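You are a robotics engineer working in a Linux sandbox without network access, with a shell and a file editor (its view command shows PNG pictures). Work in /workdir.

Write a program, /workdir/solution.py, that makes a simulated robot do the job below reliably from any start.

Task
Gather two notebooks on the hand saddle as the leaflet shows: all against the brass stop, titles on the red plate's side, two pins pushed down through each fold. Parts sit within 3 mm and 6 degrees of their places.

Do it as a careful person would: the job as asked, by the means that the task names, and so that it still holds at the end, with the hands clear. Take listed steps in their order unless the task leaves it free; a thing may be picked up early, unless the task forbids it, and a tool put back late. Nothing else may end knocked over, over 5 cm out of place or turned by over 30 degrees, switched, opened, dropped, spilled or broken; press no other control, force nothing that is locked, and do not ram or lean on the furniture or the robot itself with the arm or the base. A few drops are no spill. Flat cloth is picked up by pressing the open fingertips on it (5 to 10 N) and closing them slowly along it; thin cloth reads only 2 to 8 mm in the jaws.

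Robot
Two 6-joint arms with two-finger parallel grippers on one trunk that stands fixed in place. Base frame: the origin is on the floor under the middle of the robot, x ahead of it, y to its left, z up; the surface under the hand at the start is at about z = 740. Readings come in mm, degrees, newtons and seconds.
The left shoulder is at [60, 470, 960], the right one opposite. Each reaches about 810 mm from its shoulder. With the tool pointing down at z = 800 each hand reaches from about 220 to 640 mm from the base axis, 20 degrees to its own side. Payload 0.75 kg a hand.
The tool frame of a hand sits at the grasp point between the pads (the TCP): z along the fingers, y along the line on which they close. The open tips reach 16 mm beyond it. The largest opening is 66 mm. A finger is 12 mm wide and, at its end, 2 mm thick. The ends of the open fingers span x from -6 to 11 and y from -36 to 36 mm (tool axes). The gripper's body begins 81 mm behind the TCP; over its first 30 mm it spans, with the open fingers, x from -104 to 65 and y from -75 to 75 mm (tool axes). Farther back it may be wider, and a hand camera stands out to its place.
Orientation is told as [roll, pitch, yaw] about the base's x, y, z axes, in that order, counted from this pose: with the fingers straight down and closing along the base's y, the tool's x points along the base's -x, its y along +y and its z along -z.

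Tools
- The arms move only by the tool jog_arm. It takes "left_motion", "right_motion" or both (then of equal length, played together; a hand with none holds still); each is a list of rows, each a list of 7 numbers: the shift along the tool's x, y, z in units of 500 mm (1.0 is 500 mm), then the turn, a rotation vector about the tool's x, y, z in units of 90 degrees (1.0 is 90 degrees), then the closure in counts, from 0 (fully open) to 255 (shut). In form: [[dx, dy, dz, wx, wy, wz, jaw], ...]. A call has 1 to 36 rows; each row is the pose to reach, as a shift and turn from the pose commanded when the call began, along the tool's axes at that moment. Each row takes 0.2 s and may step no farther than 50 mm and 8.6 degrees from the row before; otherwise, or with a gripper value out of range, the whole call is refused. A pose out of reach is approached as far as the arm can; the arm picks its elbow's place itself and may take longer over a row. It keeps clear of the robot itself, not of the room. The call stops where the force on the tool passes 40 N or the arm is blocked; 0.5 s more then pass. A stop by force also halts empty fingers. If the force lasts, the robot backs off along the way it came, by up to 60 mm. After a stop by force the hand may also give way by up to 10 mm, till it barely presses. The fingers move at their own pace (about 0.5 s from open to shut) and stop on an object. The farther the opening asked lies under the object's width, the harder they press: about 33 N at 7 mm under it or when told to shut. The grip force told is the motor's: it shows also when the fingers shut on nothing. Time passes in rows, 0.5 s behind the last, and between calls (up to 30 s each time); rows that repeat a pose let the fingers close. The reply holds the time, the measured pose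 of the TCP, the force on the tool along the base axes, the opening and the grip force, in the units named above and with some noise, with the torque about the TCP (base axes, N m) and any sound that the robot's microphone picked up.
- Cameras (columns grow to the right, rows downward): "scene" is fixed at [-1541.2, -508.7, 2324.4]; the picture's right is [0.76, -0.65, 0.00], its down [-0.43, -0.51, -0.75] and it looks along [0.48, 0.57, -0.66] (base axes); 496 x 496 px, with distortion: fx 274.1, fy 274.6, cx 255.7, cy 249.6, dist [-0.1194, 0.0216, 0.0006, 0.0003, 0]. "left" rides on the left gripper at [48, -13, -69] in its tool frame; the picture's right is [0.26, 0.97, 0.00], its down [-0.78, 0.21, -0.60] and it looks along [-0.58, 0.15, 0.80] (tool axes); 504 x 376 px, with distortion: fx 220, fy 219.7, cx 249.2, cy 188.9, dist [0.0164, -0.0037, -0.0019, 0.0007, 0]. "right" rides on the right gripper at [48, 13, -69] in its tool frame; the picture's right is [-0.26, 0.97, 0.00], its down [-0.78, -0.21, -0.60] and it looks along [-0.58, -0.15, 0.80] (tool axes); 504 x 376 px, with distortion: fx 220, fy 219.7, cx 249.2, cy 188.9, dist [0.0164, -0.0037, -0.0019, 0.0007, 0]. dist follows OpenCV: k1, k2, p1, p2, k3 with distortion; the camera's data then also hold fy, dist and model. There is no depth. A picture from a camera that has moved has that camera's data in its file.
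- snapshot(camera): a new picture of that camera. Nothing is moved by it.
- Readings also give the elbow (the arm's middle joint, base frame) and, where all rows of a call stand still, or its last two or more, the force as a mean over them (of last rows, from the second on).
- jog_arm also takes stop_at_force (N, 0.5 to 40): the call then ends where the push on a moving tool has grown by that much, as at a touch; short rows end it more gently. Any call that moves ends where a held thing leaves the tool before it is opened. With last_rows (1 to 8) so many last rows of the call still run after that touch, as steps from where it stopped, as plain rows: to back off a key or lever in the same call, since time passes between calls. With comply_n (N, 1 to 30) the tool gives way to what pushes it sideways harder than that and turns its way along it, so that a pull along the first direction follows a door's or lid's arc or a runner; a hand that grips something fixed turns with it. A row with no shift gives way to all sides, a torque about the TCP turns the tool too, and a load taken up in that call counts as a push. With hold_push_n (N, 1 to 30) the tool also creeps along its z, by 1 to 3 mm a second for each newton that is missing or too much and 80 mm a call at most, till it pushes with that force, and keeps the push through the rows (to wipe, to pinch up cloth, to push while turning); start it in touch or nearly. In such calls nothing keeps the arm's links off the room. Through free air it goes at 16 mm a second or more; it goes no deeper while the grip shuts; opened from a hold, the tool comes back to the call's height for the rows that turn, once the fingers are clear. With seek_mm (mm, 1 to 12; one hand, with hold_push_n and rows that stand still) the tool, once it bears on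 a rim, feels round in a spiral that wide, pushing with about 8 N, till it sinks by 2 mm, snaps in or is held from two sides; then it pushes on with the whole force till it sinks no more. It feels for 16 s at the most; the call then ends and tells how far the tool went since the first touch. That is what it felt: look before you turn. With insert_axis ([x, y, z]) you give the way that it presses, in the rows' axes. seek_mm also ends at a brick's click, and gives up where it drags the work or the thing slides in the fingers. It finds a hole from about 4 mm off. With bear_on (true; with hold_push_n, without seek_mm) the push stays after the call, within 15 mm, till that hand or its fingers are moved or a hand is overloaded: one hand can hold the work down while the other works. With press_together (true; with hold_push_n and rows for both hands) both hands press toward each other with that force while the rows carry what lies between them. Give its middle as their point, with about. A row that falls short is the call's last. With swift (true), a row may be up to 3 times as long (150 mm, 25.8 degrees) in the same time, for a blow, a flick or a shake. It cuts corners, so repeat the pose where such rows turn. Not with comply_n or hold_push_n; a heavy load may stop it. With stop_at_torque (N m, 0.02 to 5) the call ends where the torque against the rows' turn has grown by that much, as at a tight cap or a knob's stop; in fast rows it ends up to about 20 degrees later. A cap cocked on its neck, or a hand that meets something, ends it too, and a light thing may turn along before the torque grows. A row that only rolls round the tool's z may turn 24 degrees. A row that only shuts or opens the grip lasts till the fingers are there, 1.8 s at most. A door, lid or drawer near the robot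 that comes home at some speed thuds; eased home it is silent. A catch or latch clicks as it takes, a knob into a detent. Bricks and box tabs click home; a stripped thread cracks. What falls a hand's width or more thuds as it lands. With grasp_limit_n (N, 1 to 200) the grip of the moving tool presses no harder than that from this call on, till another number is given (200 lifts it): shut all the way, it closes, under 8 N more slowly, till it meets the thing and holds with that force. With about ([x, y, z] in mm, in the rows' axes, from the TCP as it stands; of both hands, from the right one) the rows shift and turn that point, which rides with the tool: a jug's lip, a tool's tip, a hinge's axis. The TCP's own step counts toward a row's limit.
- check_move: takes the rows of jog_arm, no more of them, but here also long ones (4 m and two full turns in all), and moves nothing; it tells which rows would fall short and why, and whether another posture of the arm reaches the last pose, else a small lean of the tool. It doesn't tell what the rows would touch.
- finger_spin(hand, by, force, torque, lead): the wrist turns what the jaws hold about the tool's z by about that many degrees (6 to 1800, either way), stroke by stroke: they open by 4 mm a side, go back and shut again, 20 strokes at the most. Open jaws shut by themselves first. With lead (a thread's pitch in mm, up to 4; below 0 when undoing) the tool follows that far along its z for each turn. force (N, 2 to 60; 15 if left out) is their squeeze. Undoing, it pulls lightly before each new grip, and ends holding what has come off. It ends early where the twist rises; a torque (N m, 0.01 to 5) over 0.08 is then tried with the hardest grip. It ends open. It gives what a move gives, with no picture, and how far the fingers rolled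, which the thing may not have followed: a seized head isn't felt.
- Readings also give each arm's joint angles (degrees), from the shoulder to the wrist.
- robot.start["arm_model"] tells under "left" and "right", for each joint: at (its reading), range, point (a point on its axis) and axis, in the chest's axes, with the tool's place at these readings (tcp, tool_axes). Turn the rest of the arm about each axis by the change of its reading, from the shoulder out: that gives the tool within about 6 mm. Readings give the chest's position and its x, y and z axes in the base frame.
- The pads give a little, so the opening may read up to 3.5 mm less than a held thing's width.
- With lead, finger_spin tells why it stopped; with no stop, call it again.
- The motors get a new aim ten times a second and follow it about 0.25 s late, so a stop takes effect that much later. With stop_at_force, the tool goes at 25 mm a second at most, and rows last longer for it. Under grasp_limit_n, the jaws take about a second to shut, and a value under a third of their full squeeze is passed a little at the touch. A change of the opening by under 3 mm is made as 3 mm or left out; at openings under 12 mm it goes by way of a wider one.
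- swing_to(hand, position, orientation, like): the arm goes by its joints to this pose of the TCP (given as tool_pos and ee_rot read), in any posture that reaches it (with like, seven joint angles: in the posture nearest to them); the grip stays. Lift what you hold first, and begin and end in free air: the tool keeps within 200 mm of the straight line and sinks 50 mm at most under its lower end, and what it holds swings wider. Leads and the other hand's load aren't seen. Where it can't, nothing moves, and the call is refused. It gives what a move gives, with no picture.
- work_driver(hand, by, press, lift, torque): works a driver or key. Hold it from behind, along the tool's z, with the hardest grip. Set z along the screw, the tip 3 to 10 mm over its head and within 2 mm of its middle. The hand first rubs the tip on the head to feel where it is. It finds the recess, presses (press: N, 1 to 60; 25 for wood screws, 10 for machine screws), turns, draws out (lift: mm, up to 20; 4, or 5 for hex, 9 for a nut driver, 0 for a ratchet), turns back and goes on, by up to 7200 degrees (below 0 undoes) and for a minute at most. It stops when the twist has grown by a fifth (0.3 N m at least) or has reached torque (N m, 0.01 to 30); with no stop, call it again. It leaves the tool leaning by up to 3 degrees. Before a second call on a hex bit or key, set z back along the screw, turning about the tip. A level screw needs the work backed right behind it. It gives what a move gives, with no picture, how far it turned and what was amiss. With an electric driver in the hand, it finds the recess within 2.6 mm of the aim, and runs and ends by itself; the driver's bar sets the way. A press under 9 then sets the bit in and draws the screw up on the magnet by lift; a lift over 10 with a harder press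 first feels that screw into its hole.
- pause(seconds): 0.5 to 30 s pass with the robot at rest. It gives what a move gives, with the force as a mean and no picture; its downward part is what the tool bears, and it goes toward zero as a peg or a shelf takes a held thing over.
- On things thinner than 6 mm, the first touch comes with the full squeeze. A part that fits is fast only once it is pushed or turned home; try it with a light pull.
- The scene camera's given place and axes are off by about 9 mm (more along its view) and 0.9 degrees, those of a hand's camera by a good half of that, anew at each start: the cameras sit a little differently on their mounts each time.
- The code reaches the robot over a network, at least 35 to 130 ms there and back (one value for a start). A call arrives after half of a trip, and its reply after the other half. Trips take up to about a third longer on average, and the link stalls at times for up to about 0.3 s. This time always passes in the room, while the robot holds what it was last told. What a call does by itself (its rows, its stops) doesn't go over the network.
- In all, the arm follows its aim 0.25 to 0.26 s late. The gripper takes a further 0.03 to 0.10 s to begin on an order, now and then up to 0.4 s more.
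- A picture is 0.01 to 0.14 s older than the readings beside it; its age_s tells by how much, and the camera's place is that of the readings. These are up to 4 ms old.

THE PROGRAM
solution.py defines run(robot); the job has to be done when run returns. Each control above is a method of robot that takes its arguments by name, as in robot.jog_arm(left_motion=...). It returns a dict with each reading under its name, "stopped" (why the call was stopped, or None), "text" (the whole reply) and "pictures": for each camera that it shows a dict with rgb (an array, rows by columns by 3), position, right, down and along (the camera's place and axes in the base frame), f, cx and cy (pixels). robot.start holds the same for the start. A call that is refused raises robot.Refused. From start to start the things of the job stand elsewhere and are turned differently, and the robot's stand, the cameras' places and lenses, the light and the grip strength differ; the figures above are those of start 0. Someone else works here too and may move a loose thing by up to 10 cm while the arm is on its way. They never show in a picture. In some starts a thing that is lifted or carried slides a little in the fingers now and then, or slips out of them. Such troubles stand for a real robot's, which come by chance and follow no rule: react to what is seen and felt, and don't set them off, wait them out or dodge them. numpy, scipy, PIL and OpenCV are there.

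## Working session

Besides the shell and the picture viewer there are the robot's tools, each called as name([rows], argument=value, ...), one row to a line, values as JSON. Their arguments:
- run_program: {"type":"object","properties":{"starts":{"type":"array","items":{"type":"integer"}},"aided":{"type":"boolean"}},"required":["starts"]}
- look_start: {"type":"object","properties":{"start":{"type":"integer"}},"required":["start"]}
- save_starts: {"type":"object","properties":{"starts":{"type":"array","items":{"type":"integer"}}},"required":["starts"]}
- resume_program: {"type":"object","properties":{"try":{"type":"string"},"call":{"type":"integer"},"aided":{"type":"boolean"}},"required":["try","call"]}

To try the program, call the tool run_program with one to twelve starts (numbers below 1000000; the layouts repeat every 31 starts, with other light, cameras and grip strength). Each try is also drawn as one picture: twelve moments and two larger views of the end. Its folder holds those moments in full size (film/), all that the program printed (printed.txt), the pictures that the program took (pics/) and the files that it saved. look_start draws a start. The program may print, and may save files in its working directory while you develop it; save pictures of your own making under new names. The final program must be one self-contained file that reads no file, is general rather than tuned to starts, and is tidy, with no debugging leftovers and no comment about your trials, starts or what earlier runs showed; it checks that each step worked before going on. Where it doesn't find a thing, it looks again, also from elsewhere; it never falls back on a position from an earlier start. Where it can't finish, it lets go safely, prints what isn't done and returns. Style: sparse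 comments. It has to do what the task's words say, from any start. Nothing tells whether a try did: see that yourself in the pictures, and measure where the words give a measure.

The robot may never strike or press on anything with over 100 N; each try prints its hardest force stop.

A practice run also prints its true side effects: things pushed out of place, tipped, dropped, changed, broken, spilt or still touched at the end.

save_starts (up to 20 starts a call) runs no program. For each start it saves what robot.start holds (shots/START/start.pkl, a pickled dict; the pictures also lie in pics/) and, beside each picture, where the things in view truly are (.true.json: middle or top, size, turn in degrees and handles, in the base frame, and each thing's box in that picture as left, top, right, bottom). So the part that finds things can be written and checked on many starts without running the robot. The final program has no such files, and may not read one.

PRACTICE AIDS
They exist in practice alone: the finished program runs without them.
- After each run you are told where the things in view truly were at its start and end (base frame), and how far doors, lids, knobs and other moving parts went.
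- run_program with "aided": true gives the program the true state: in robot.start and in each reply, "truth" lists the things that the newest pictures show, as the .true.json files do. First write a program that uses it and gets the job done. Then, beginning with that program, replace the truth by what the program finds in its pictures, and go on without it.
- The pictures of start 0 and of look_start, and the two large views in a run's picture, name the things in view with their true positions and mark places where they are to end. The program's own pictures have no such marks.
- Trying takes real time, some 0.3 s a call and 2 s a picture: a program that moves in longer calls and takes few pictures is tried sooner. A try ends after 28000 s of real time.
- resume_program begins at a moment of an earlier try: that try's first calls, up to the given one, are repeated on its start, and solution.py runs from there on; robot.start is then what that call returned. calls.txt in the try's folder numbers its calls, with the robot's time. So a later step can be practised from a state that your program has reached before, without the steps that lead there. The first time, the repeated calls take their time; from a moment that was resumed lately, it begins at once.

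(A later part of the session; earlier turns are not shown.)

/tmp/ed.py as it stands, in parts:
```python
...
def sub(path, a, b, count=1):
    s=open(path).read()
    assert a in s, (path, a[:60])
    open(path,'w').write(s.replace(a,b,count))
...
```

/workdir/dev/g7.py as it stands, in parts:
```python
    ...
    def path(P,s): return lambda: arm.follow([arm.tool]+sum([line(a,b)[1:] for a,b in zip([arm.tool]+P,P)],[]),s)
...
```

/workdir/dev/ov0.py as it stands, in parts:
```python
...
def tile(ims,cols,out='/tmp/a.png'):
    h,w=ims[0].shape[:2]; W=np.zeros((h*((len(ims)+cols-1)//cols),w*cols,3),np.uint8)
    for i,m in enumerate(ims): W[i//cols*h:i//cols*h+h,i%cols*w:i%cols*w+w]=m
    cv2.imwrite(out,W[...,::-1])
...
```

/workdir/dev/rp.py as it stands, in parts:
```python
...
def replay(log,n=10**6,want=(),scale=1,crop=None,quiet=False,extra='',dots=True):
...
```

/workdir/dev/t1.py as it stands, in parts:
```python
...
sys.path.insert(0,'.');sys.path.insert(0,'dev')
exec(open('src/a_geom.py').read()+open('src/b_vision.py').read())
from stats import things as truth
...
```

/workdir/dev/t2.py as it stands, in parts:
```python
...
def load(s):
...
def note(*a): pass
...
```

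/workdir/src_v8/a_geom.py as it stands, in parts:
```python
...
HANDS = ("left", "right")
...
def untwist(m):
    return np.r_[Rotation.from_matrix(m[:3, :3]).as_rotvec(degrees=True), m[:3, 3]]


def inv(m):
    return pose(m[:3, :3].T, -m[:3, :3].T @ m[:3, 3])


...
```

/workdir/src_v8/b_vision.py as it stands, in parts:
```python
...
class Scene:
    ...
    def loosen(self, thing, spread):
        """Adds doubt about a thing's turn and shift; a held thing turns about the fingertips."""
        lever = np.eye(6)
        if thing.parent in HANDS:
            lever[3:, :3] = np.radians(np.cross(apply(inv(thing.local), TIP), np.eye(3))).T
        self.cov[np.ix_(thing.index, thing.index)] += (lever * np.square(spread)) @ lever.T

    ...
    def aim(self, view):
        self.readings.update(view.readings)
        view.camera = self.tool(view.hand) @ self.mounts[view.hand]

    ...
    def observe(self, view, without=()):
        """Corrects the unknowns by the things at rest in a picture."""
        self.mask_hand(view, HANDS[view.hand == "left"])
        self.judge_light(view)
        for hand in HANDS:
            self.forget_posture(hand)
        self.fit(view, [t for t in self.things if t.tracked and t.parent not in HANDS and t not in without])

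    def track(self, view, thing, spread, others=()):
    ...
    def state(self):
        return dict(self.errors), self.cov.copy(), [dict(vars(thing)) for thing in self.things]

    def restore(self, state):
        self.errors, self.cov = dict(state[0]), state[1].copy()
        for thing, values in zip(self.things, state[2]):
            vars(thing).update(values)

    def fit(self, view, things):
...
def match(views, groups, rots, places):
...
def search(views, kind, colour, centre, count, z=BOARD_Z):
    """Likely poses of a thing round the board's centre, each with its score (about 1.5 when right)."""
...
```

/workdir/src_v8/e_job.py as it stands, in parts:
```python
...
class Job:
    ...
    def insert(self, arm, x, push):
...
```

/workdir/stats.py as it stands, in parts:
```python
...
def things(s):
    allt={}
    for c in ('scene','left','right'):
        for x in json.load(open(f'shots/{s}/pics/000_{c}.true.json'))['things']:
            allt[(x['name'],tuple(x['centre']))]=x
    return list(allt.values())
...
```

```bash
cd /workdir && cat dev/tail.py dev/dump.py dev/rp.py dev/s.py dev/n.sh dev/ed.py; ls runs | tail -20; df -h /workdir /tmp | cat
```

```text
# ---- dev harness
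import pickle, os, sys, traceback, time
np.set_printoptions(suppress=True,precision=1,linewidth=200,floatmode='fixed')
REC=None
np.set_printoptions(legacy='1.25')
def odd(job,thing):
    o=[f'{t.colour}{t.support:.2f}/{t.samples}' for t in job.scene.things if t is not thing and t.tracked and t.parent not in HANDS and t.samples>=20 and t.support<.45]
    return ['odd']+o if o else []
def note(*a):
    if not a: return
    if REC is None or REC.r is None: print(f"[{len(REC.log) if REC else ''}]",*a)
    elif len(REC.log)>=len(REC.old):
        with open('notes.txt','a') as f: print(f"[{len(REC.log)}]",*a,file=f)
def describe(g):
    if g is None: return ''
    z=-g[:3,2]; return f"along{np.degrees(np.arcsin(z[0])):.0f} across{np.degrees(np.arctan2(z[1],z[2])):.0f} off{apply(g,TIP)[0]:.0f} cam{np.sign(g[0,0]):+.0f}"
def true_thing(thing,sc):
    c=apply(sc.frame(thing),(0,0,{'saddle':72,'pin':-30,'board':5}.get(thing.kind,43)))
    L=[x for x in REC.truth if x['name'].endswith(thing.kind) and (thing.kind in('saddle','board') or thing.colour in x['name'])]
    return min(L,key=lambda x:np.linalg.norm(x['centre']-c)) if L else None
def check(tag,job,thing):
    sc=job.scene; S=sc.frame(job.saddle); m=inv(S)@sc.frame(thing); k={'pin':-30}.get(thing.kind,43)
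    o=f"{tag} {thing.colour} sup{thing.support:.2f}/{thing.samples} S{job.saddle.support:.2f}/{job.saddle.samples} est{apply(m,(0,0,k))} rpy{(Rotation.from_matrix(m[:3,:3]).as_euler('xyz',degrees=True)+90)%180-90}"
    t,s=true_thing(thing,sc),true_thing(job.saddle,sc)
    if t and s:
        yaw=s['yaw']+180*(np.cos(np.radians(s['yaw']-heading(S)))<0)
        o+=f" true{apply(inv(standing(*s['centre'][:2],yaw)),t['centre'])} y{(t['yaw']-yaw+90)%180-90:.0f} t{t['tilt']}"
    if t and thing.parent in HANDS: o+=f" hand{apply(inv(sc.tool(thing.parent)),t['centre'])}"
    for h in HANDS:
        if job.arms[h].held: o+=f" F{job.arms[h].force} o{job.arms[h].opening}"
    note(o)
    if HOOK: HOOK(tag,job,thing)
HOOK=globals().get('HOOK')
def verdict(T):
    S=[x for x in T if x['name'].endswith('saddle')]
    if not S: return 'no saddle'
    B=inv(standing(*S[0]['centre'][:2],S[0]['yaw'])); good=0; bad=[]
    for x in T:
        c=apply(B,x['centre']); n=x['name']; dy=(x.get('yaw',0)-S[0]['yaw']+180)%360-180
        if n.endswith('register pin'): e=min(np.linalg.norm(c-(a,0,127)) for a in(-109,-39,39,109)); a=x['tilt']
        elif 'folded' in n:
            z=dict(white=84,yellow=88,blue=92).get(n.split()[0],96); xs=dict(teal=[-74],purple=[74]).get(n.split()[0],[-74,74])
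            e=min(np.linalg.norm(c-(a,0,z)) for a in xs); a=max(x['tilt'],abs(dy if z==96 else (dy+90)%180-90))
        else: continue
        if e<2.4 and a<5: good+=1
        else: bad.append(f"{n.split()[0]}{c.round().astype(int)}a{a:.0f}")
    return f"GOOD {good} bad {' '.join(bad[:4])}"
def _pack(r):
    r=dict(r)
    if r.get('pictures'): r['pictures']={k:dict(v,rgb=cv2.imencode('.png',np.asarray(v['rgb']))[1]) for k,v in r['pictures'].items()}
    return r
def _unpack(r):
    r=dict(r)
    if r.get('pictures'): r['pictures']={k:dict(v,rgb=cv2.imdecode(v['rgb'],1)) for k,v in r['pictures'].items()}
    return r
class EndOfLog(BaseException): pass
class Recorder:
    def __init__(s,robot,old=None,n=None):
        s.r=robot; s.log=[]; s.old=old['log'][:n] if old else []; s.truth=[]
        s.start=_unpack(old['start']) if old else robot.start
        s.Refused=robot.Refused if robot else type('Refused',(Exception,),{})
    def __getattr__(s,name):
        def call(**kw):
            def is_trim(n,kw):
                r=kw.get('left_motion') or kw.get('right_motion'); return n=='jog_arm' and len(r) in(2,4) and np.allclose(r[0],r[1])
            def key(n,kw):
                r=kw.get('left_motion') or kw.get('right_motion')
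                return (n,kw.get('camera')) if not r else ('left_motion' in kw,is_trim(n,kw),r[0][6],'grasp_limit_n' in kw)
            k=len(s.log); j=k
            while j<len(s.old) and key(*s.old[j][:2])!=key(name,kw) and s.old[j][0]!='snapshot' and not(is_trim(name,kw)): j+=1
            if j<len(s.old) and key(*s.old[j][:2])==key(name,kw) or j==len(s.old): s.log+=s.old[k:j]; k=j
            if k<len(s.old) and name=='jog_arm' and key(*s.old[k][:2])!=key(name,kw):
                return [e[2] for e in s.log if e[0]!='snapshot' and not isinstance(e[2],str)][-1]
            if k<len(s.old):
                if s.old[k][0]!=name: print('DIVERGED at',k,s.old[k][0],name); raise EndOfLog
                s.log.append(s.old[k]); r=s.old[k][2]
                if isinstance(r,str): raise s.Refused(r)
                r=_unpack(r)
            else:
                if s.r is None: raise EndOfLog
                try: r=getattr(s.r,name)(**kw)
                except s.Refused as e: s.log.append((name,kw,str(e))); note('REFUSED',name,e); raise
                s.log.append((name,kw,_pack(r)))
            if r.get('stopped'): note('STOPPED',r['stopped'])
            if r.get('truth') and name=='snapshot':
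                t=r['truth']; s.truth=t['things'] if isinstance(t,dict) else t
            return r
        return call
_follow=Arm.follow
def _fo(self,*a,**k):
    if REC.old and len(REC.log)>=len(REC.old) and not getattr(self,'live',0):
        self.live=1; self.bias=np.zeros(6); self.settle()
    return _follow(self,*a,**k)
Arm.follow=_fo
_run=run
def run(robot):
    global REC
    REC=Recorder(robot,*((pickle.load(open(REPLAY[0],'rb')),REPLAY[1]) if REPLAY else ()))
    t0=time.process_time()
    try: _run(REC)
    except EndOfLog: pass
    except Exception as e:
        note(traceback.format_exc()); print('EXC',len(REC.log),repr(e))
    finally:
        if robot and 'truth' in robot.start: REC.old=[]; REC.snapshot(camera='scene'); print(verdict(REC.truth))
        note('cpu',round(time.process_time()-t0))
        if robot: pickle.dump(dict(start=_pack(REC.start),log=REC.log),open('log.pkl','wb'))
def truerr(job,pin):
    sc=job.scene; t,s=true_thing(pin,sc),true_thing(job.saddle,sc)
    if not(t and s): return ''
    S=sc.frame(job.saddle); yaw=s['yaw']+180*(np.cos(np.radians(s['yaw']-heading(S)))<0); m=inv(S)@sc.frame(pin)
    return f"err{apply(m,(0,0,-30))-apply(inv(standing(*s['centre'][:2],yaw)),t['centre'])} tilt{np.degrees(np.arccos(m[2,2])):.0f}/{t['tilt']}"
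# python3 dev/dump.py SRC RUN : pickles the looks at held pins near the saddle
import sys,glob,pickle; sys.path[:0]=['/workdir','/workdir/dev']
import build
src,run=sys.argv[1:3]
build.source=lambda:''.join(open(f).read() for f in sorted(glob.glob(f'/workdir/{src}/*.py')))
G={}; exec(build.dev((f'runs/{run}/log.pkl',10**6)),G); G['note']=lambda *a:None; np=G['np']; out=[]
lk=G['Job'].look
def look(job,arm,thing=None,*a,**k):
    v=lk(job,arm,thing,*a,**k); sc=job.scene
    if thing and thing.kind=='pin' and thing.parent in G['HANDS']:
        tip=G['apply'](job.on_saddle(thing),(0,0,-60))
        if abs(tip[1])<25 and tip[2]<139+15:
            t=G['true_thing'](thing,sc); s=G['true_thing'](job.saddle,sc)
            out.append(dict(call=len(G['REC'].log),own=arm.held is thing,image=v.image.astype(np.uint8),clear=v.clear,camera=v.camera,f=v.f,centre=v.centre,wood=v.wood,pin=sc.frame(thing),saddle=sc.frame(job.saddle),tip=tip,true=t,S=s))
    return v
G['Job'].look=look; G['run'](None)
pickle.dump(out,open(f'/tmp/pins_{run}.pkl','wb')); print(run,len(out),len(G['REC'].log))
# offline replay: python3 dev/rp.py log.pkl [scale cols call...] -> overlays of the looks that ended at these calls
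import sys; sys.path[:0]=['/workdir','/workdir/dev']
import build; from ov0 import tile
def replay(log,n=10**6,want=(),scale=1,crop=None,quiet=False,extra='',dots=True):
    G={}; exec(build.dev((log,n),extra),G); ims={}; np=G['np']; cv2=G['cv2']
    if quiet: G['note']=lambda *a:None
    lk=G['Job'].look
    def look(job,arm,thing=None,*a,**k):
        v=lk(job,arm,thing,*a,**k); sc=job.scene; c=len(G['REC'].log); G['JOB']=job; G['VIEW']=v
        if c in want:
            P=sc.outline(v,[t for t in sc.things if t.tracked or t is thing]).points; px=v.project(P); im=(v.image+(1-v.clear[...,None])*(0,0,40)).clip(0,255).astype(np.uint8)
            if crop:
                a=np.clip(v.project(G["apply"](sc.frame(thing),(0,0,-35*(thing.kind=="pin")))).astype(int)-crop//2,0,v.size-crop); im=im[a[1]:a[1]+crop,a[0]:a[0]+crop]; px=px-a
            im=cv2.resize(im,None,fx=scale,fy=scale,interpolation=cv2.INTER_CUBIC)
            for a in px if dots else (): cv2.circle(im,tuple(((a+.5)*scale*16-8).astype(int)),10,(255,0,255),-1,cv2.LINE_AA,4)
            im=np.ascontiguousarray(im[::-1,::-1]); cv2.putText(im,str(c),(5,20),0,.6,(255,255,0),2); ims[c]=im
        return v
    G['Job'].look=look; G['run'](None)
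    return G,[ims[c] for c in want if c in ims]
if __name__=='__main__':
    import os
    a=sys.argv; want=[int(x) for x in a[4:]]
    G,ims=replay(a[1],max(want) if want else 10**6,want,float(a[2]) if want else 1,quiet=bool(want),crop=int(os.environ.get('CROP',0)))
    if ims: tile(ims,int(a[3]))
# digest: python3 dev/s.py RUN... ; one line per run
import sys,re,numpy as np,glob
def vec(s,k):
    m=re.search(k+r'\[([^]]*)\]',s); return np.array(m.group(1).split(),float) if m else None
def digest(run,limit=1300):
    o=[]; first=None; last=None
    for l in open(f'runs/{run}/notes.txt'):
        m=re.match(r'\[(\d+)\] (.*)',l)
        if not m:
            if 'Error' in l: o.append(l.strip())
            continue
        n,t=m.groups(); w=t.split()
        if w[0]=='plan': o.append(f"|{n} {w[1][0]}{w[4][0].upper()}{'*' if w[7]=='SPINE' else ''}{float(w[5]):.0f}{'' if w[6]=='True' else '>'}"); first=None
        elif t.startswith('pin plan'): o.append(f"|{n} P{w[3][0].upper()}{float(w[4]):.0f}"); first=None
        elif t.startswith('slide plan'): o.append('s')
        elif w[0]=='pinch': o.append('.')
        elif w[0]=='held' and vec(t,'hand') is not None:
            h=vec(t,'hand')
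            if first is not None and np.linalg.norm(h-first)>2.5: o.append(f" ~{np.linalg.norm(h-first):.0f}")
            first=h
        elif w[0]=='left':
            e,r=vec(t,'est'),vec(t,'true')
            if r is not None and (np.abs(e-r).max()>1.8 or 75.5<abs(r[0])<95): o.append(f"({abs(e[0])-74:.1f}/{abs(r[0])-74:.1f})")
            elif r is None and 75<abs(e[0])<95: o.append(f"({abs(e[0])-74:.1f})")
        elif w[0]=='TROUBLE': o.append(f" !{n} "+' '.join(x for x in w[1:] if x!='the')+'!')
        elif w[0]=='STOPPED': o.append(f" {'LEFT' if 'left the tool' in t else 'STOP'}{n}")
        elif w[0]=='OVERSHOOT': o.append(f' ov{float(w[1]):.0f}')
        elif w[0] in('MISS','ASTRAY','REFUSED'): o.append(' '+w[0])
        elif w[0]=='survey' and int(n)>20: o.append('$')
        elif w[0]=='passage': o.append(f" pass{float(w[1]):.0f}")
        elif w[0]=='cpu': o.append(f" END{n} cpu{w[1]}")
    s=''.join(o); return s if len(s)<limit else s[:limit]+'...'
if __name__=='__main__':
    for a in sys.argv[1:]:
        for d in sorted(glob.glob(f'runs/{a}*'),key=lambda d:int(d.split('start')[1])) if '_' not in a else ['runs/'+a]:
            r=d[5:]; print(r,digest(r),'::',open(d+'/printed.txt').read().strip().replace('\n',' / ')[-200:])
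#!/bin/bash
# compact notes: n.sh run from to
awk -F'[][]' -v a=${2:-0} -v b=${3:-99999} '{k=$2+0} k>=a&&k<=b' runs/$1/notes.txt | sed -E 's/\[ +/[/g; s/ +/ /g; s/([0-9])\.0([] ])/\1\2/g' | cut -c1-${4:-160}
import re
def sub(path, a, b, count=1):
    s=open(path).read()
    assert a in s, (path, a[:60])
    open(path,'w').write(s.replace(a,b,count))
def cut(path, a, z, b):
    s=open(path).read(); i=s.index(a); j=s.index(z,i) if z else len(s)
    open(path,'w').write(s[:i]+b+s[j:])
034_start11
034_start2
034_start3
034_start4
034_start6
035_start0
035_start10
035_start4
036_start17
036_start18
036_start23
036_start5
036_start6
037_start6
038_start6
039_start6
040_start32
040_start36
040_start40
040_start45
Filesystem      Size  Used Avail Use% Mounted on
/dev/vda        252G  6.8G   75G   9% /
/dev/vda        252G  6.8G   75G   9% /
```

```bash
cd /workdir && python3 dev/s.py 040; dev/n.sh 040_start40 0 110 170
```

```text
040_start32 $|37 wR1 ~6ss STOP108|112 wL2s|158 yL*13>......... LEFT223 !224 yellow section was stopped on its way!$$$|283 yL*13>...... LEFT331. LEFT339.. LEFT346......... LEFT406... LEFT422.... LEFT451.. LEFT466 !468 yellow section does not stay in fingers!$$$|525 yL3 ~3s|561 yR*7>.|578 yR4 ~3(30.0/27.6)s|610 bR2 pass9s|647 bL1s|683 pR3>|702 pL3s|735 tL*6>.|752 tR3 pass8 ~5s|797 PL0 MISS|903 PR1|942 PL0|1016 PR0 END1054 cpu207 :: GOOD 12 bad
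040_start36 |19 wR*17>..|39 wR14 ~5s|79 wL2s|114 yL*10> LEFT125.....|154 yL2 ~8s|195 yR*16>..|219 yR14s|267 bR14 ~7s|310 bL4 ~6s|345 pR3>|363 pL2 ov-7s|400 tL16>|418 tR14 ~6s|460 PL0|494 PL2|535 PL0|572 PR3 MISS MISS MISS MISS !680 a pin is not down in its hole!$$|723 PNinf !723 a pin or its hole cannot be reached!$$|764 PNinf !764 a pin or its hole cannot be reached!$|787 PNinf !787 a pin or its hole cannot be reached!$$|828 PNinf !828 a pin or its hole cannot be reached! END830 cpu187 :: Not done, as a pin or its hole cannot be reached. Still to place: red pin / GOOD 11 bad red[-55 127   6]a90
040_start40 |19 wR*5>..|40 wR2(26.6/21.9)ssssssssss END361 cpu27 :: ue section, blue section, teal cover, purple cover, red pin, red pin, red pin, red pin / GOOD 1 bad white[-365  -71   43]a21 yellow[  73 -241   43]a21 yellow[-319  155   43]a72 blue[-299   16   43]a21
040_start45 |19 wR*27>........|80 wR4s|117 wL2s STOP147|151 yL*14>.|169 yL2 ~3s|202 yR*7>. LEFT219...|240 yR4s|275 bR4 ~5s|308 bL2 !320 blue section has shifted in fingers!$$$|384 bL2s|417 tL2s|450 pR3 pass13s|484 PL3|524 PL1|559 PL3|604 PL0 END653 cpu120 :: GOOD 8 bad
[19] survey [4.9, 0.8, 2.1] [1.6, 1.6, 1.6, 1.6, 1.6, 1.6, 1.6, 1.5, 1.3, 1.4, 1.4, 1.5, 1.5]
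[19] plan white section 1 right 4.9 False SPINE along-30 across-0 off4 cam+1 [-0 -0 -6.7 260.4 -78.6 0]
[21] pick white sup1.00/43 S0.64/107 est[251 -35.6 44.2] rpy[-0.1 0.1 68.3] true[245.8 -35.2 43] y68 t0
[23] pick white sup1.00/54 S0.60/75 est[251.5 -35.7 43.6] rpy[-0 0.2 68.3] true[245.8 -35.2 43] y68 t0
[25] odd steel0.33/61
[25] pick white sup0.99/73 S0.33/61 est[251.3 -35.8 43.6] rpy[-0.1 0.2 68.3] true[245.8 -35.2 43] y68 t0
[26] pinch 0 -2.2:5.9
[28] odd steel0.36/69
[28] pick white sup1.00/60 S0.36/69 est[252.1 -36.7 43.8] rpy[-0.1 0.2 68.2] true[246.7 -35.5 43] y68 t0
[33] pinch 0.2 1.1:4.1
[34] lifted 4.1
[34] glide True
[40] set white sup0.93/45 S0.45/91 est[260.2 -77.9 43.8] rpy[-0.1 -0 -6.8] true[255.1 -76.9 43] y-7 t0
[40] plan white section 1 right 1.7 True LEAF along32 across-20 off65 cam-1 [0 0 0 106 -0 48]
[42] pick white sup0.96/54 S0.00/0 est[259.6 -77.3 43.8] rpy[-0.4 -0.9 -6.6] true[255.1 -76.9 43] y-7 t0
[44] pick white sup0.98/56 S0.00/0 est[260 -77.2 43.5] rpy[-0.5 -0.4 -6.8] true[255.1 -76.9 43] y-7 t0
[46] pick white sup0.98/51 S0.00/0 est[260.7 -77.3 43.5] rpy[-0.5 0.2 -6.9] true[255.1 -76.9 43] y-7 t0
[48] leaf 0.4
[51] held white sup0.98/55 S0.00/0 est[261.4 -79.6 92.3] rpy[-2.4 -0.5 -6.9] true[255.9 -80.4 92] y-7 t1 hand[77.8 -16.1 32] F[1.3 0.4 -4.9] o0.4
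[53] held white sup0.98/55 S1.00/2 est[104.1 -3.7 189.7] rpy[-2.4 -0.1 0.2] true[98.2 -4.9 189] y0 t1 hand[78.5 -16.7 32.8] F[-12.8 -4.3 -1.1] o0.4
[53] saddle 2 1.0
[54] saddle 117 0.74
[56] held white sup1.00/55 S0.70/20 est[106.7 -1.2 139] rpy[-1.7 0.1 -0.1] true[101.5 -1.8 138] y0 t0 hand[77.7 -16.2 32.7] F[2.7 0.2 2.1] o0.4
[58] held white sup1.00/55 S0.66/47 est[105.5 -0.7 105.4] rpy[-1.9 -0.2 -0.2] true[100.2 -2.4 105] y0 t0 hand[78.2 -17.1 32.1] F[2.3 0.5 3.2] o0.4
[62] left white sup1.00/50 S0.72/96 est[100.6 -0 84] rpy[-0.1 -0 0] true[95.9 0.2 84] y0 t0
[62] slide plan white section right 0 along13 across-31 off73 cam-1
[64] pick white sup0.89/47 S0.15/13 est[96.3 0.1 84] rpy[-0.2 -0 0] true[91.8 0.7 84] y0 t0
[66] pick white sup0.97/66 S0.48/21 est[96.4 0.1 84] rpy[-0.2 -0 0] true[91.8 0.7 84] y0 t0
[68] pick white sup0.95/64 S0.13/15 est[90.8 0 84] rpy[-0 -0 0] true[86.4 0.5 84] y0 t0
[69] z0 -0.5
[70] z1 -0.2 [-4.5 -3.9 1.5]
[72] odd steel0.34/56
[72] pick white sup1.00/45 S0.34/56 est[78.3 0.1 84] rpy[-0.1 -0 0] true[73.4 -0.1 84] y0 t0
[72] pushed 2.3 short 5.4 gap 4.3
[74] odd steel0.23/61
[74] pick white sup1.00/55 S0.23/61 est[78 0.2 84] rpy[-0.2 -0 0] true[73.4 -0.1 84] y0 t0
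[74] z0 0.2
[75] z1 0.6 [-5.6 -4.4 2.3]
[77] odd steel0.36/56
[77] pick white sup0.98/46 S0.36/56 est[78.2 0.1 84] rpy[-0.1 -0 0] true[74.7 0.5 84] y0 t0
[77] pushed 3.3 short 5.9 gap 4.2
[79] odd steel0.20/61
[79] pick white sup0.98/55 S0.20/61 est[77.6 0.2 84] rpy[-0.2 -0 0] true[73.7 0.8 84] y0 t0
[79] z0 0.4
[80] z1 0.7 [-5 -3.8 2.6]
[82] odd steel0.32/47
[82] pick white sup0.98/48 S0.32/47 est[78.6 0.1 84] rpy[-0.1 -0 0] true[74.7 0.5 84] y0 t0
[82] pushed 4.3 short 6.1 gap 4.6
[84] odd steel0.39/61
[84] pick white sup0.98/57 S0.39/61 est[78.9 0.2 84] rpy[-0.2 -0 0] true[75.6 0.1 84] y0 t0
[84] z0 -0.3
[85] z1 -3 [-7.5 -8.4 1]
[87] odd steel0.43/56
[87] pick white sup1.00/48 S0.43/56 est[78.9 0.1 84] rpy[-0.1 -0 0] true[75.6 0.1 84] y0 t0
[87] pushed 5.3 short 17.7 gap 4.9
[88] slide plan white section right 0 along13 across-31 off73 cam-1
[90] odd steel0.39/46
[90] pick white sup1.00/39 S0.39/46 est[79.4 0 84] rpy[-0 -0 0] true[75.6 0.1 84] y0 t0
[92] odd steel0.40/58
[92] pick white sup0.98/55 S0.40/58 est[79.2 0.1 84] rpy[-0.1 -0 0] true[75.6 0.1 84] y0 t0
[92] z0 0.5
[93] z1 -0.6 [-6.7 -4.3 1.8]
[95] pick white sup0.93/54 S0.67/46 est[84.8 0.2 84] rpy[-0.2 -0 0] true[81.9 -0 84] y0 t0
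[95] pushed 2.3 short 4.2 gap 10.8
[97] pick white sup0.89/65 S0.56/64 est[84.8 0.2 84] rpy[-0.2 -0 0] true[81.9 -0 84] y0 t0
[99] z0 -0.1
[100] z1 -0 [-6.3 -4 2.3]
[102] odd steel0.27/45
[102] pick white sup1.00/45 S0.27/45 est[77.9 0.1 84] rpy[-0.1 -0 0] true[74.7 0.5 84] y0 t0
[102] pushed 3.3 short 4.4 gap 3.9
[104] odd steel0.22/58
[104] pick white sup0.98/55 S0.22/58 est[77.6 0.2 84] rpy[-0.2 -0 0] true[74.7 0.5 84] y0 t0
[105] z0 0.2
[106] z1 0.1 [-5.2 -3.7 0.4]
[108] odd steel0.24/58
[108] pick white sup0.98/47 S0.24/58 est[76.7 0.1 84] rpy[-0.1 -0 0] true[74.3 -0.4 84] y0 t0
[108] pushed 3.3 short 7.2 gap 2.7
[110] odd steel0.38/61
[110] pick white sup1.00/56 S0.38/61 est[76.6 0.2 84] rpy[-0.2 -0 0] true[74.3 -0.4 84] y0 t0
```

```bash
cd /workdir && python3 - <<'E'
import sys; sys.path.insert(0,'dev')
from ed import *
sub('src/b_vision.py','''        self.fit(view, [t for t in self.things if t.tracked and t.parent not in HANDS and t not in without])
''','''        things, saddle = [t for t in self.things if t.tracked and t.parent not in HANDS and t not in without], self.things[1]
        before = self.state()
        self.fit(view, things)
        if saddle in things and saddle.samples >= 30 and saddle.support < 0.7:
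            first, support = self.state(), saddle.support
            self.restore(before)
            self.loosen(saddle, (0.1, 0.1, 1, 4, 2, 0.2))
            self.fit(view, things)
            note("refit", round(support, 2), round(saddle.support, 2), saddle.samples, untwist(inv(first[2][1]["local"]) @ saddle.local))
            if saddle.support < support + 0.15:
                self.restore(first)
                self.aim(view)
''')
E
cat > /tmp/r1.py <<'E'
import sys; sys.path[:0]=['/workdir','/workdir/dev']
from rp import replay
replay(sys.argv[1],int(sys.argv[2]))
E
export OMP_NUM_THREADS=1; (python3 /tmp/r1.py runs/040_start40/log.pkl 76 | sed -E 's/\[ +/[/g; s/ +/ /g' | cut -c1-170 > /tmp/o1.txt &  python3 /tmp/r1.py runs/040_start32/log.pkl 115 | sed -E 's/\[ +/[/g; s/ +/ /g' | cut -c1-170 > /tmp/o2.txt; wait); cat /tmp/o1.txt; echo; cat /tmp/o2.txt
```

```text
[19] refit 0.59 0.64 47 [-0.0 0.0 0.1 5.3 0.1 0.0]
[19] refit 0.61 0.82 123 [0.0 0.0 -0.4 5.4 -1.1 0.1]
[19] survey [4.8, 0.8, 2.1] [1.6, 1.6, 1.6, 1.6, 1.6, 1.6, 1.6, 1.5, 1.3, 1.4, 1.4, 1.5, 1.5]
[19] plan white section 1 right 4.8 False SPINE along-30 across-0 off4 cam+1 [-0.2 -0.1 -6.7 255.8 -77.9 0.2]
[21] refit 0.69 0.66 106 [0.0 0.0 -0.0 -0.5 0.5 0.0]
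[21] pick white sup1.00/43 S0.69/108 est[246.5 -35.5 43.8] rpy[-0.2 0.1 68.3] true[245.8 -35.2 43.0] y68 t0
[23] pick white sup0.98/54 S0.74/78 est[246.7 -35.5 43.6] rpy[-0.2 0.1 68.3] true[245.8 -35.2 43.0] y68 t0
[25] refit 0.68 0.79 61 [-0.0 0.0 0.3 -0.5 -0.2 -0.0]
[25] pick white sup0.99/73 S0.68/62 est[246.5 -35.4 43.6] rpy[-0.2 0.2 68.3] true[245.8 -35.2 43.0] y68 t0
[26] pinch 0.0 -2.2:5.9
[28] pick white sup1.00/60 S0.70/71 est[247.3 -36.4 44.0] rpy[-0.3 0.2 68.2] true[246.7 -35.5 43.0] y68 t0
[33] pinch 0.2 1.1:4.1
[34] lifted 4.1
[34] glide True
[40] set white sup0.93/45 S0.77/90 est[255.5 -77.8 44.1] rpy[-0.2 -0.4 -6.9] true[255.1 -76.9 43.0] y-7 t0
[40] plan white section 1 right 1.7 True LEAF along32 across-20 off65 cam-1 [0.0 0.0 0.0 106.0 -0.0 48.0]
[42] pick white sup0.96/54 S0.00/0 est[255.0 -77.1 43.9] rpy[-0.6 -1.2 -6.7] true[255.1 -76.9 43.0] y-7 t0
[44] pick white sup0.96/56 S0.00/0 est[255.4 -77.0 43.6] rpy[-0.7 -0.7 -6.9] true[255.1 -76.9 43.0] y-7 t0
[46] pick white sup0.98/51 S0.00/0 est[256.0 -77.1 43.6] rpy[-0.7 -0.1 -7.0] true[255.1 -76.9 43.0] y-7 t0
[48] leaf 0.4
[51] held white sup0.98/55 S0.00/0 est[256.6 -79.1 92.6] rpy[-2.6 -0.8 -7.1] true[255.9 -80.4 92.0] y-7 t1 hand[78.2 -16.3 31.6] F[1.3 0.4 -4.9] o0.4
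[53] held white sup0.98/55 S0.22/9 est[99.1 -3.0 188.7] rpy[-2.7 -0.3 0.2] true[98.2 -4.9 189.0] y0 t1 hand[79.3 -16.6 32.1] F[-12.8 -4.3 -1.1] o0.4
[53] saddle 9 0.22
[54] saddle 116 0.87
[56] held white sup1.00/55 S0.68/22 est[101.8 -0.5 138.3] rpy[-1.9 -0.1 -0.1] true[101.5 -1.8 138.0] y0 t0 hand[78.5 -16.2 32.2] F[2.7 0.2 2.1] o0.4
[58] held white sup1.00/55 S0.76/49 est[100.7 -0.4 105.1] rpy[-2.1 -0.4 -0.3] true[100.2 -2.4 105.0] y0 t0 hand[78.6 -17.1 32.0] F[2.3 0.5 3.2] o0.4
[62] left white sup0.96/51 S0.76/104 est[96.2 0.0 84.0] rpy[-0.0 -0.0 0.0] true[95.9 0.2 84.0] y0 t0
[62] slide plan white section right 0.0 along13 across-31 off73 cam-1
[64] pick white sup0.87/46 S0.47/15 est[91.2 0.1 84.0] rpy[-0.1 -0.1 0.0] true[91.8 0.7 84.0] y0 t0
[66] pick white sup0.99/67 S0.89/28 est[90.9 0.2 84.0] rpy[-0.2 -0.1 0.1] true[91.8 0.7 84.0] y0 t0
[68] pick white sup0.97/64 S0.75/57 est[84.8 0.0 84.0] rpy[-0.0 -0.0 0.0] true[86.4 0.5 84.0] y0 t0
[69] z0 -0.7
[70] z1 -0.3 [-4.5 -3.9 1.5]
[72] refit 0.53 0.73 48 [-0.0 -0.0 -0.1 -1.0 0.4 0.0]
[72] pick white sup1.00/44 S0.73/48 est[73.5 0.1 84.0] rpy[-0.1 -0.0 0.0] true[73.4 -0.1 84.0] y0 t0
[72] pushed 2.3 short -0.8 gap -0.5
[73] ASTRAY [25.6 36.7 74.2 18.5 38.1 -1.4] [24.5 30.7 68.4 16.3 47.5 1.3]
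DIVERGED at 73 snapshot swing_to
[73] cpu 14

[19] survey [2.6, 2.4, 1.7] [1.5, 1.6, 1.6, 1.3, 1.6, 1.6, 1.6, 1.6, 1.5, 1.5, 1.5, 0.0, 0.0]
[37] survey [8.3, 8.2, 4.8] [1.6, 1.7, 1.6, 1.6, 1.6, 1.6, 1.6, 1.7, 1.5, 1.6, 1.6, 1.5, 1.5]
[37] plan white section -1 right 1.4 True LEAF along-40 across20 off-65 cam+1 [0.0 0.0 0.0 -106.0 0.0 48.0]
[39] pick white sup0.93/58 S0.00/0 est[-282.3 11.8 36.8] rpy[11.9 0.4 -34.0] true[-282.6 11.5 36.0] y-34 t11
[41] pick white sup0.98/66 S0.00/0 est[-281.3 11.5 36.4] rpy[11.5 1.0 -33.8] true[-282.6 11.5 36.0] y-34 t11
[43] pick white sup0.99/70 S0.00/0 est[-281.5 11.6 36.3] rpy[11.5 0.6 -34.0] true[-282.6 11.5 36.0] y-34 t11
[46] leaf 0.3
[49] held white sup0.98/62 S0.88/8 est[-281.7 13.8 88.0] rpy[12.4 -0.5 -33.5] true[-282.1 13.5 88.0] y-34 t12 hand[58.7 -13.4 42.3] F[2.5 -0.1 -4.7] o0.3
[51] held white sup0.97/68 S1.00/11 est[-101.2 0.1 183.3] rpy[0.9 4.6 -1.1] true[-103.6 -0.2 183.0] y-1 t4 hand[54.5 -14.0 45.8] F[-13.4 -3.7 -1.0] o0.3
[51] saddle 11 1.0
[52] saddle 109 0.79
[54] held white sup0.97/68 S0.83/48 est[-106.3 -0.4 140.3] rpy[0.5 0.4 -0.2] true[-108.9 -0.8 140.0] y0 t0 hand[54.6 -13.9 45.3] F[-2.9 -0.5 1.1] o0.3
[56] held white sup0.97/68 S0.85/60 est[-105.4 1.2 107.7] rpy[0.3 0.1 0.1] true[-108.4 1.1 108.0] y0 t1 hand[54.8 -14.0 44.4] F[1.6 -0.1 2.5] o0.3
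[60] refit 0.63 0.68 102 [0.0 0.0 0.0 0.5 -0.1 0.0]
[60] left white sup1.00/46 S0.63/102 est[-106.0 -0.0 84.0] rpy[-0.1 0.0 -0.0] true[-105.8 -0.6 84.0] y0 t0
[60] slide plan white section right 0.0 along-13 across31 off-73 cam+1
[62] pick white sup0.92/39 S0.88/8 est[-106.9 -0.1 84.0] rpy[-0.0 0.1 0.0] true[-105.8 -0.6 84.0] y0 t0
[64] pick white sup0.95/64 S0.62/13 est[-107.0 -0.1 84.0] rpy[0.0 0.1 -0.0] true[-105.8 -0.6 84.0] y0 t0
[66] pick white sup0.97/62 S0.82/33 est[-90.6 -0.0 84.0] rpy[0.0 0.0 0.0] true[-89.3 -0.9 84.0] y0 t0
[70] z0 -0.5
[71] z1 -1.3 [-7.2 -4.6 1.9]
[73] refit 0.59 0.8 45 [0.0 0.0 -0.3 -1.9 0.4 0.0]
[73] pick white sup0.94/36 S0.80/45 est[-73.6 -0.2 84.0] rpy[0.2 0.0 0.0] true[-73.8 -0.9 84.0] y0 t0
[73] pushed 2.3 short 5.2 gap -0.4
[74] ASTRAY [28.0 35.5 76.0 13.3 36.1 8.9] [27.8 29.6 70.7 11.8 44.6 11.1]
DIVERGED at 74 snapshot swing_to
[74] cpu 23
```

```bash
cd /workdir && dev/n.sh 040_start36 572 690 150
```

```text
[572] pin plan -109 right 2.7 along-8 across50 off-109 cam-1
[575] pick red sup1.00/33 S0.86/161 est[33.6 163.3 28.8] rpy[1.9 -1.8 61.6] true[33.6 163.3 30] y-26 t4
[577] pick red sup0.97/36 S0.83/137 est[34.1 162.4 29.2] rpy[3.6 -2.5 61.5] true[33.6 163.3 30] y-26 t4
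[579] pick red sup0.88/40 S0.74/136 est[33.7 163.2 29.4] rpy[1.2 -1.2 61.6] true[33.6 163.3 30] y-26 t4
[582] grip 11.7
[584] held red sup0.89/28 S0.84/152 est[33.9 162.5 71.1] rpy[-0.4 1.4 61.5] true[34.5 162.9 72] y-26 t4 hand[14.8 -1.6 29.8] F[-0.1 1.6 -4.3] o11.7
[586] saddle 7 1.0
[587] saddle 132 0.83
[588] post [219.2 6.7 109.4] own [-0.2 10 -0]
[591] helper 8 0.81/16 [-0.1 -5.3 8.8]
[592] near 19 0.96/27 tip [-0.3 -6.4 8.1] 0 err[-1 -0.6 0.1] tilt4/4
[594] helper 6 0.71/17 [-0.4 -1.3 9.3]
[595] near 20 1.00/27 tip [-0.5 -2.2 8.9] 0.5 err[-0.9 -0.5 -0.1] tilt3/2
[598] helper 8 0.79/14 [0 -0.1 7.4]
[599] near 20 1.00/27 tip [0 -1 6.6] -2.5 err[-0.9 -0.4 -0.4] tilt3/2
[601] helper 4 0.71/14 [0.5 -0.1 -11]
[602] sunk 16 0.92/25 tip [0.3 -0.8 -11.3] 0.1 err[-0.6 -0.7 -0.3] tilt2/1
[604] helper 3 0.82/11 [0.4 -2.5 -21.4]
[605] deep 11 1.00/18 tip [-0 -2.7 -22.4] 2 err[-0.5 -1.6 -0.4] tilt2/0
[605] MISS [-0.5 0]
[607] helper 6 0.85/13 [1.5 1.2 8]
[608] near 20 1.00/27 tip [-2.1 1.2 8] -2 err[-0.7 -0.8 -0] tilt2/3
[614] helper 5 0.75/12 [-1 -1 3.2]
[615] near 19 1.00/26 tip [-0.9 -1.9 3.5] -0.9 err[-0.5 -1.5 -0.5] tilt1/3
[617] helper 6 0.75/12 [-1.1 0.3 4.6]
[618] near 20 1.00/27 tip [-1 -0.5 9.3] -1.6 err[-0.6 -0.5 0.3] tilt2/3
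[620] helper 5 0.60/15 [-1.3 0.1 -4.1]
[621] sunk 20 1.00/27 tip [-1.6 -0.2 -4.7] 3.1 err[-0.2 -1.4 0.3] tilt3/4
[621] MISS [-1.4 0.9]
[623] helper 7 0.71/14 [0.1 -2 12.5]
[624] near 19 0.96/27 tip [0.2 -3.2 12.1] 0.5 err[-0.1 -1 0.1] tilt0/1
[631] helper 7 0.86/14 [-2.3 0.1 1.7]
[632] near 20 0.93/28 tip [-1.9 -0.7 1] -2.9 err[-0.6 -0.9 -0] tilt1/2
[637] helper 7 0.79/14 [-1.9 -0.3 10]
[638] near 20 0.96/28 tip [-1.9 -0.8 9.4] -2.2 err[-0.8 -0.7 0.4] tilt1/1
[640] helper 6 0.92/12 [-2.1 0.6 -3.9]
[641] sunk 20 0.93/28 tip [-1.9 0.3 -4.2] 4.6 err[0.2 -0.2 -0.2] tilt1/2
[641] MISS [-2.3 0.5]
[643] helper 7 0.80/15 [-0.1 -0.4 14.3]
[644] near 20 0.96/28 tip [-0.8 -0.8 14.2] -1.6 err[0.2 -0.3 0.2] tilt0/1
[647] helper 8 0.86/14 [0.2 -0.7 7.3]
[648] near 20 0.96/28 tip [0.1 -1.6 6.8] 1 err[-0.6 -0.4 0.8] tilt0/1
[652] helper 7 0.81/16 [0.4 -1.6 11.4]
[653] near 19 0.93/28 tip [0.2 -2.6 10.8] 2.5 err[0.2 -0.6 -0.2] tilt1/2
[656] helper 7 0.73/15 [-0.1 -0.7 9.1]
[657] near 19 0.89/28 tip [-0.2 -1.7 9.4] -0.8 err[-0.6 -0.7 0.4] tilt1/2
[659] helper 5 0.82/11 [-0.9 -1.7 -11.3]
[660] sunk 16 0.83/24 tip [-0.9 -2.3 -12.1] 1.3 err[-0.3 -1.6 -0.1] tilt1/3
[662] helper 3 0.73/11 [-0.8 -2.2 -18.2]
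[663] deep 13 0.86/21 tip [-0.9 -2.7 -18.7] 0.1 err[0.3 -1.8 0.3] tilt1/2
[663] MISS [-0.4 0.2]
[665] helper 6 0.77/13 [-3.1 1.3 7.6]
[666] near 18 0.85/27 tip [-1.7 0.7 6.8] -3 err[0.1 -0.4 -0.3] tilt2/3
[668] helper 5 0.85/13 [-1.9 2.4 -12.4]
[669] sunk 17 0.96/25 tip [-1.9 2.1 -13] 0.6 err[0.4 -1 -0.1] tilt3/5
[671] odd teal0.29/41
[671] helper 4 0.83/12 [-1.3 0.9 -14.1]
[672] deep 15 0.87/23 tip [-2.2 0.2 -15.3] 2.4 err[-1.5 -2.9 -1.4] tilt1/2
[675] odd teal0.35/37
[675] helper 15 0.00/0 [4.2 1 -44.6]
[676] full 0 1.00/7 tip [3.5 2.8 -43.9] 5.4 err[-1 -7.4 -1] tilt4/15
[679] done red sup0.00/30 S0.85/34 est[-108.8 0.1 126.3] rpy[0 -0.1 -0] true[-39.4 0.5 127] y3 t2
[680] TROUBLE a pin is not down in its hole
```

```bash
cd /workdir && cat dev/ov0.py | head -40; cat > /tmp/v1.py <<'E'
import sys,pickle,numpy as np,cv2; sys.path[:0]=['/workdir','/workdir/dev']
from ov0 import tile
D=pickle.load(open(f'/tmp/pins_{sys.argv[1]}.pkl','rb')); want=[int(x) for x in sys.argv[2:]]
ims=[]
for d in D:
    if d['call'] in want:
        def pr(p):
            q=(p-d['camera'][:3,3])@d['camera'][:3,:3]; return d['f']*q[:2]/q[2]+d['centre']
        c=pr(d['pin'][:3,3]-35*d['pin'][:3,2]); crop=150 if d['own'] else 90
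        a=np.clip(c.astype(int)-crop//2,0,np.array([504,376])-crop); im=d['image'][a[1]:a[1]+crop,a[0]:a[0]+crop]
        im=np.ascontiguousarray(cv2.resize(im,(360,360),interpolation=cv2.INTER_CUBIC)[::-1,::-1]); cv2.putText(im,str(d['call']),(5,20),0,.6,(255,255,0),2); ims.append(im)
tile(ims,4)
E
python3 /tmp/v1.py 040_start36 601 602 604 605 668 669 671 672 675 676 662 663
```

```text
import pickle,sys,numpy as np,cv2
sys.path.insert(0,'.');sys.path.insert(0,'dev')
from base import *
def tile(ims,cols,out='/tmp/a.png'):
    h,w=ims[0].shape[:2]; W=np.zeros((h*((len(ims)+cols-1)//cols),w*cols,3),np.uint8)
    for i,m in enumerate(ims): W[i//cols*h:i//cols*h+h,i%cols*w:i%cols*w+w]=m
    cv2.imwrite(out,W[...,::-1])
if __name__=='__main__':
    V=pickle.load(open('runs/007_start0/views.pkl','rb'))
    ims=[]
    for i in (0,3,5,7,8,9,10,11,12,14,15,16):
        v=V[i]; im=np.ascontiguousarray(v['pic']['rgb'][::-1,::-1]); cv2.putText(im,str(i),(5,20),0,.6,(255,255,0),2); ims.append(im)
    tile(ims,3)
```

View /tmp/a.png

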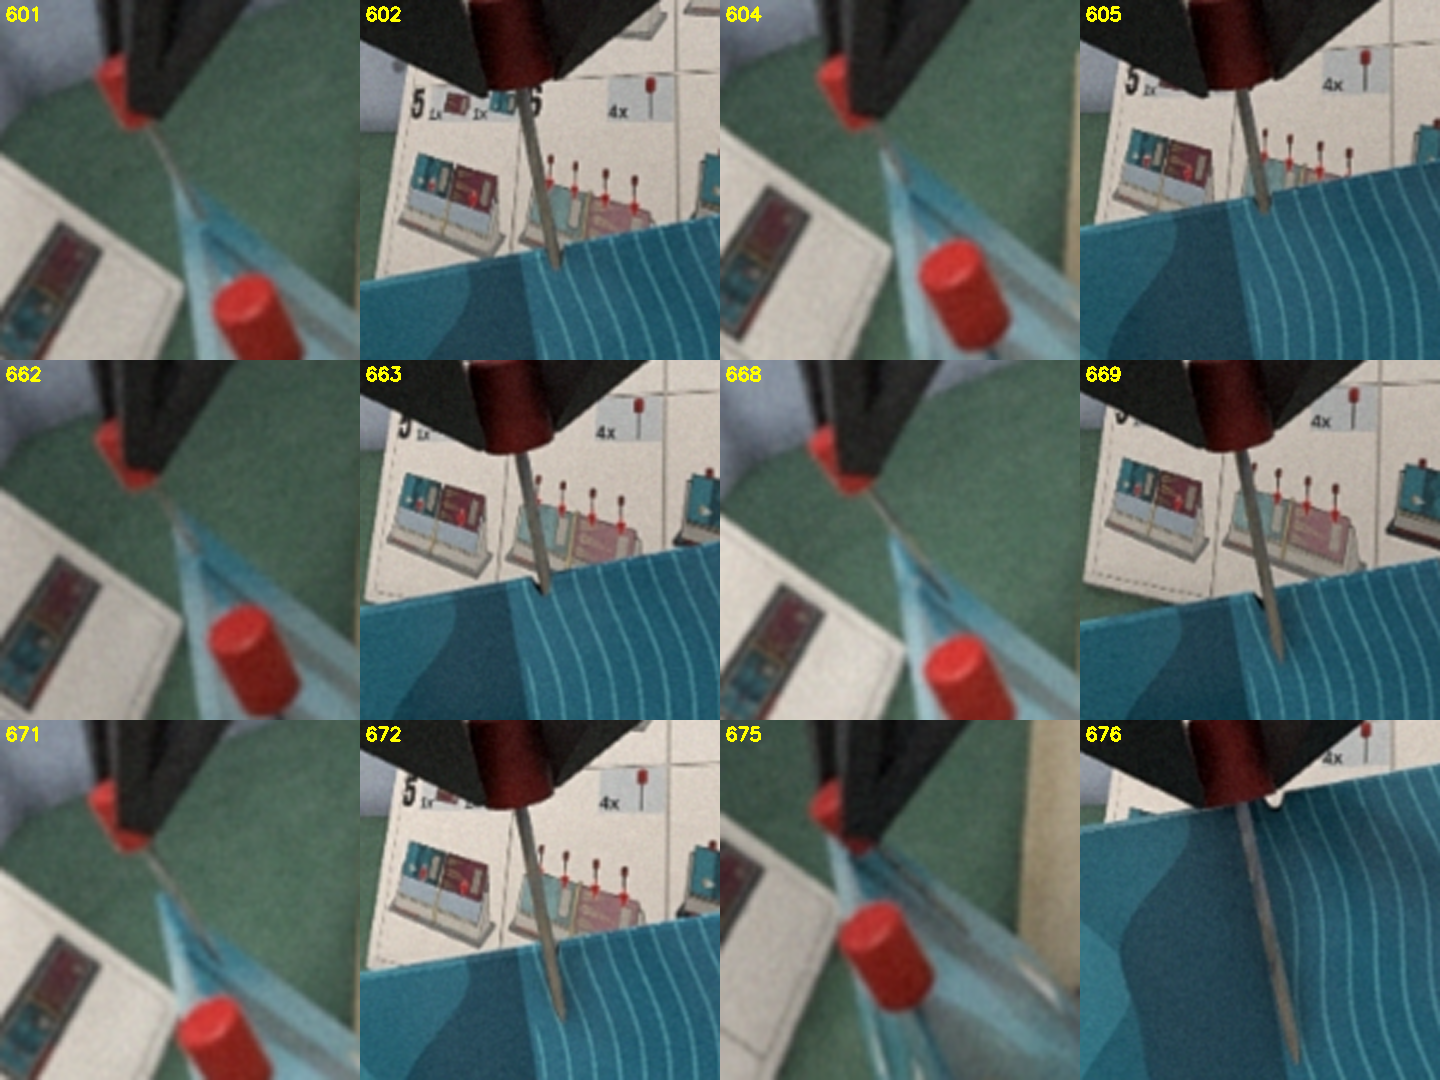

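```bash
cd /workdir && cat > /tmp/v2.py <<'E'
import sys,re,glob,numpy as np
def vec(s,k):
    m=re.search(k+r' ?\[([^]]*)\]',s); return np.array(m.group(1).split(),float) if m else None
for d in sys.argv[1:]:
  for d in sorted(glob.glob(f'runs/{d}*')):
    own=None; last=None; o=''
    for l in open(d+'/notes.txt'):
        m=re.match(r'\[(\d+)\] (.*)',l)
        if not m: continue
        n,t=m.groups(); w=t.split()
        if t.startswith('pin plan'): print(o); o=f"{d[5:]} {n} x{float(w[2]):.0f} {w[3][0]}"
        if w[0]=='post':
            own=vec(t,'own'); p=vec(t,'post'); o+=f" post{p.round().astype(int) if p is not None else ''} own{own.round().astype(int) if own is not None else ''}"
        if w[0]=='near': last=t
        if w[0] in('sunk','deep','full') and vec(t,'tip') is not None:
            if last and vec(last,'err') is not None: o+=f"\n     N y{vec(last,'tip')[1]} e{vec(last,'err')[1]}"; last=None
            e=vec(t,'err'); o+=f" | {w[0][0]} {vec(t,'tip')[1]},{vec(t,'tip')[2]:.0f} e{e[1] if e is not None else ''}"
        if w[0]=='MISS': o+=' MISS'
    print(o)
E
python3 /tmp/v2.py 040 035 | grep -v '^$' | sed -E 's/\[ +/[/g; s/([0-9]) +([-0-9])/\1 \2/g'
```

```text
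040_start32 797 x39 l post[-129 131 51] own[8 6 0]
     N y0.5 e0.6 | s 0.2,-2 e0.4 MISS
     N y-0.6 e0.4 | s 1.0,-10 e0.5 | d 0.4,-21 e0.5 | f -0.9,-42 e0.4
040_start32 903 x-39 r post[212 56 110] own[-4 9  0]
     N y-1.5 e-0.5 | s -0.6,-9 e-0.9 | d -1.0,-20 e0.1 | f -1.9,-42 e-0.5
040_start32 942 x109 l post[-190 111 109] own[7 7 0]
     N y-0.8 e1.4 | s 0.2,-10 e0.1 | d -0.4,-20 e-0.2 | f -0.6,-41 e-0.3
040_start32 1016 x-109 r post[219 -1 110] own[-3 10 0]
     N y-1.9 e0.5 | s 0.2,-11 e-0.3 | d -1.8,-20 e0.5 | f -3.7,-43 e-1.7
040_start36 460 x39 l post[-133 126 51] own[8 5 0]
     N y-1.1 e-0.4 | s -0.1,-12 e-0.2 | d -0.6,-20 e-0.3 | f 1.2,-42 e0.5
040_start36 494 x-39 l post[-133 126 51] own[9 5 0]
     N y-1.0 e-0.7 | s 0.4,-16 e-0.3 | d -0.1,-22 e-0.1 | f -1.2,-43 e-0.2
040_start36 535 x109 l post[-161 87 51] own[7 7 0]
     N y-0.8 e-0.5 | s 1.4,-12 e-1.1 | d 0.1,-22 e-0.4 | f -1.0,-43 e-1.5
040_start36 572 x-109 r post[219 7 109] own[0 10 0]
     N y-1.0 e-0.4 | s -0.8,-11 e-0.7 | d -2.7,-22 e-1.6 MISS
     N y-0.5 e-0.5 | s -0.2,-5 e-1.4 MISS
     N y-0.8 e-0.7 | s 0.3,-4 e-0.2 MISS
     N y-1.7 e-0.7 | s -2.3,-12 e-1.6 | d -2.7,-19 e-1.8 MISS
     N y0.7 e-0.4 | s 2.1,-13 e-1.0 | d 0.2,-15 e-2.9 | f 2.8,-44 e-7.4
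040_start36 723 x-109 N
040_start36 764 x-109 N
040_start36 787 x-109 N
040_start36 828 x-109 N
040_start45 484 x39 l post[232 -39 62] own[-1 -10 0]
     N y0.7 e-0.7 | s -0.7,-6 e-0.6 | d 0.9,-23 e-0.2 | f 1.4,-42 e-0.3
040_start45 524 x-39 l post[232 -38 62] own[-2 -10 0]
     N y1.5 e-0.6 | s -1.0,-10 e-0.3 | d 0.3,-22 e0.4 | f 0.7,-42 e-0.5
040_start45 559 x109 l post[156 -70 88] own[-4 -9 0]
     N y0.5 e-1.9 | s -0.5,-11 e-1.6 | d 0.9,-22 e-0.7 | f 0.9,-42 e-0.8
040_start45 604 x-109 l post[268 -120 74] own[-1 -10 0]
     N y1.9 e0.5 | s -1.0,-9 e0.7 | d 0.0,-21 e-0.3 | f 0.5,-43 e0.7
035_start0 360 x39 r | s -1.4,-12 e
035_start0 409 x-39 l | s 0.1,-5 e MISS | s 0.1,-4 e MISS | s 0.9,-5 e MISS | s 0.9,-5 e MISS | s 0.5,-5 e MISS | s 0.6,-5 e MISS | s 0.1,-5 e MISS | s 0.6,-5 e MISS | s -0.6,-13 e
035_start0 643 x109 r | s -0.6,-10 e
035_start0 675 x-109 l | s -1.3,-13 e
035_start10 375 x39 r | s -0.3,-12 e
035_start10 437 x-39 l | s -0.8,-10 e
035_start10 496 x109 r | s -0.5,-9 e
035_start10 532 x-109 l | s -2.1,-10 e
035_start4 526 x39 r | s -1.6,-9 e
035_start4 559 x-39 r | s -1.2,-10 e
035_start4 597 x109 r | s -1.3,-12 e
035_start4 627 x-109 l | s 0.1,-12 e
```

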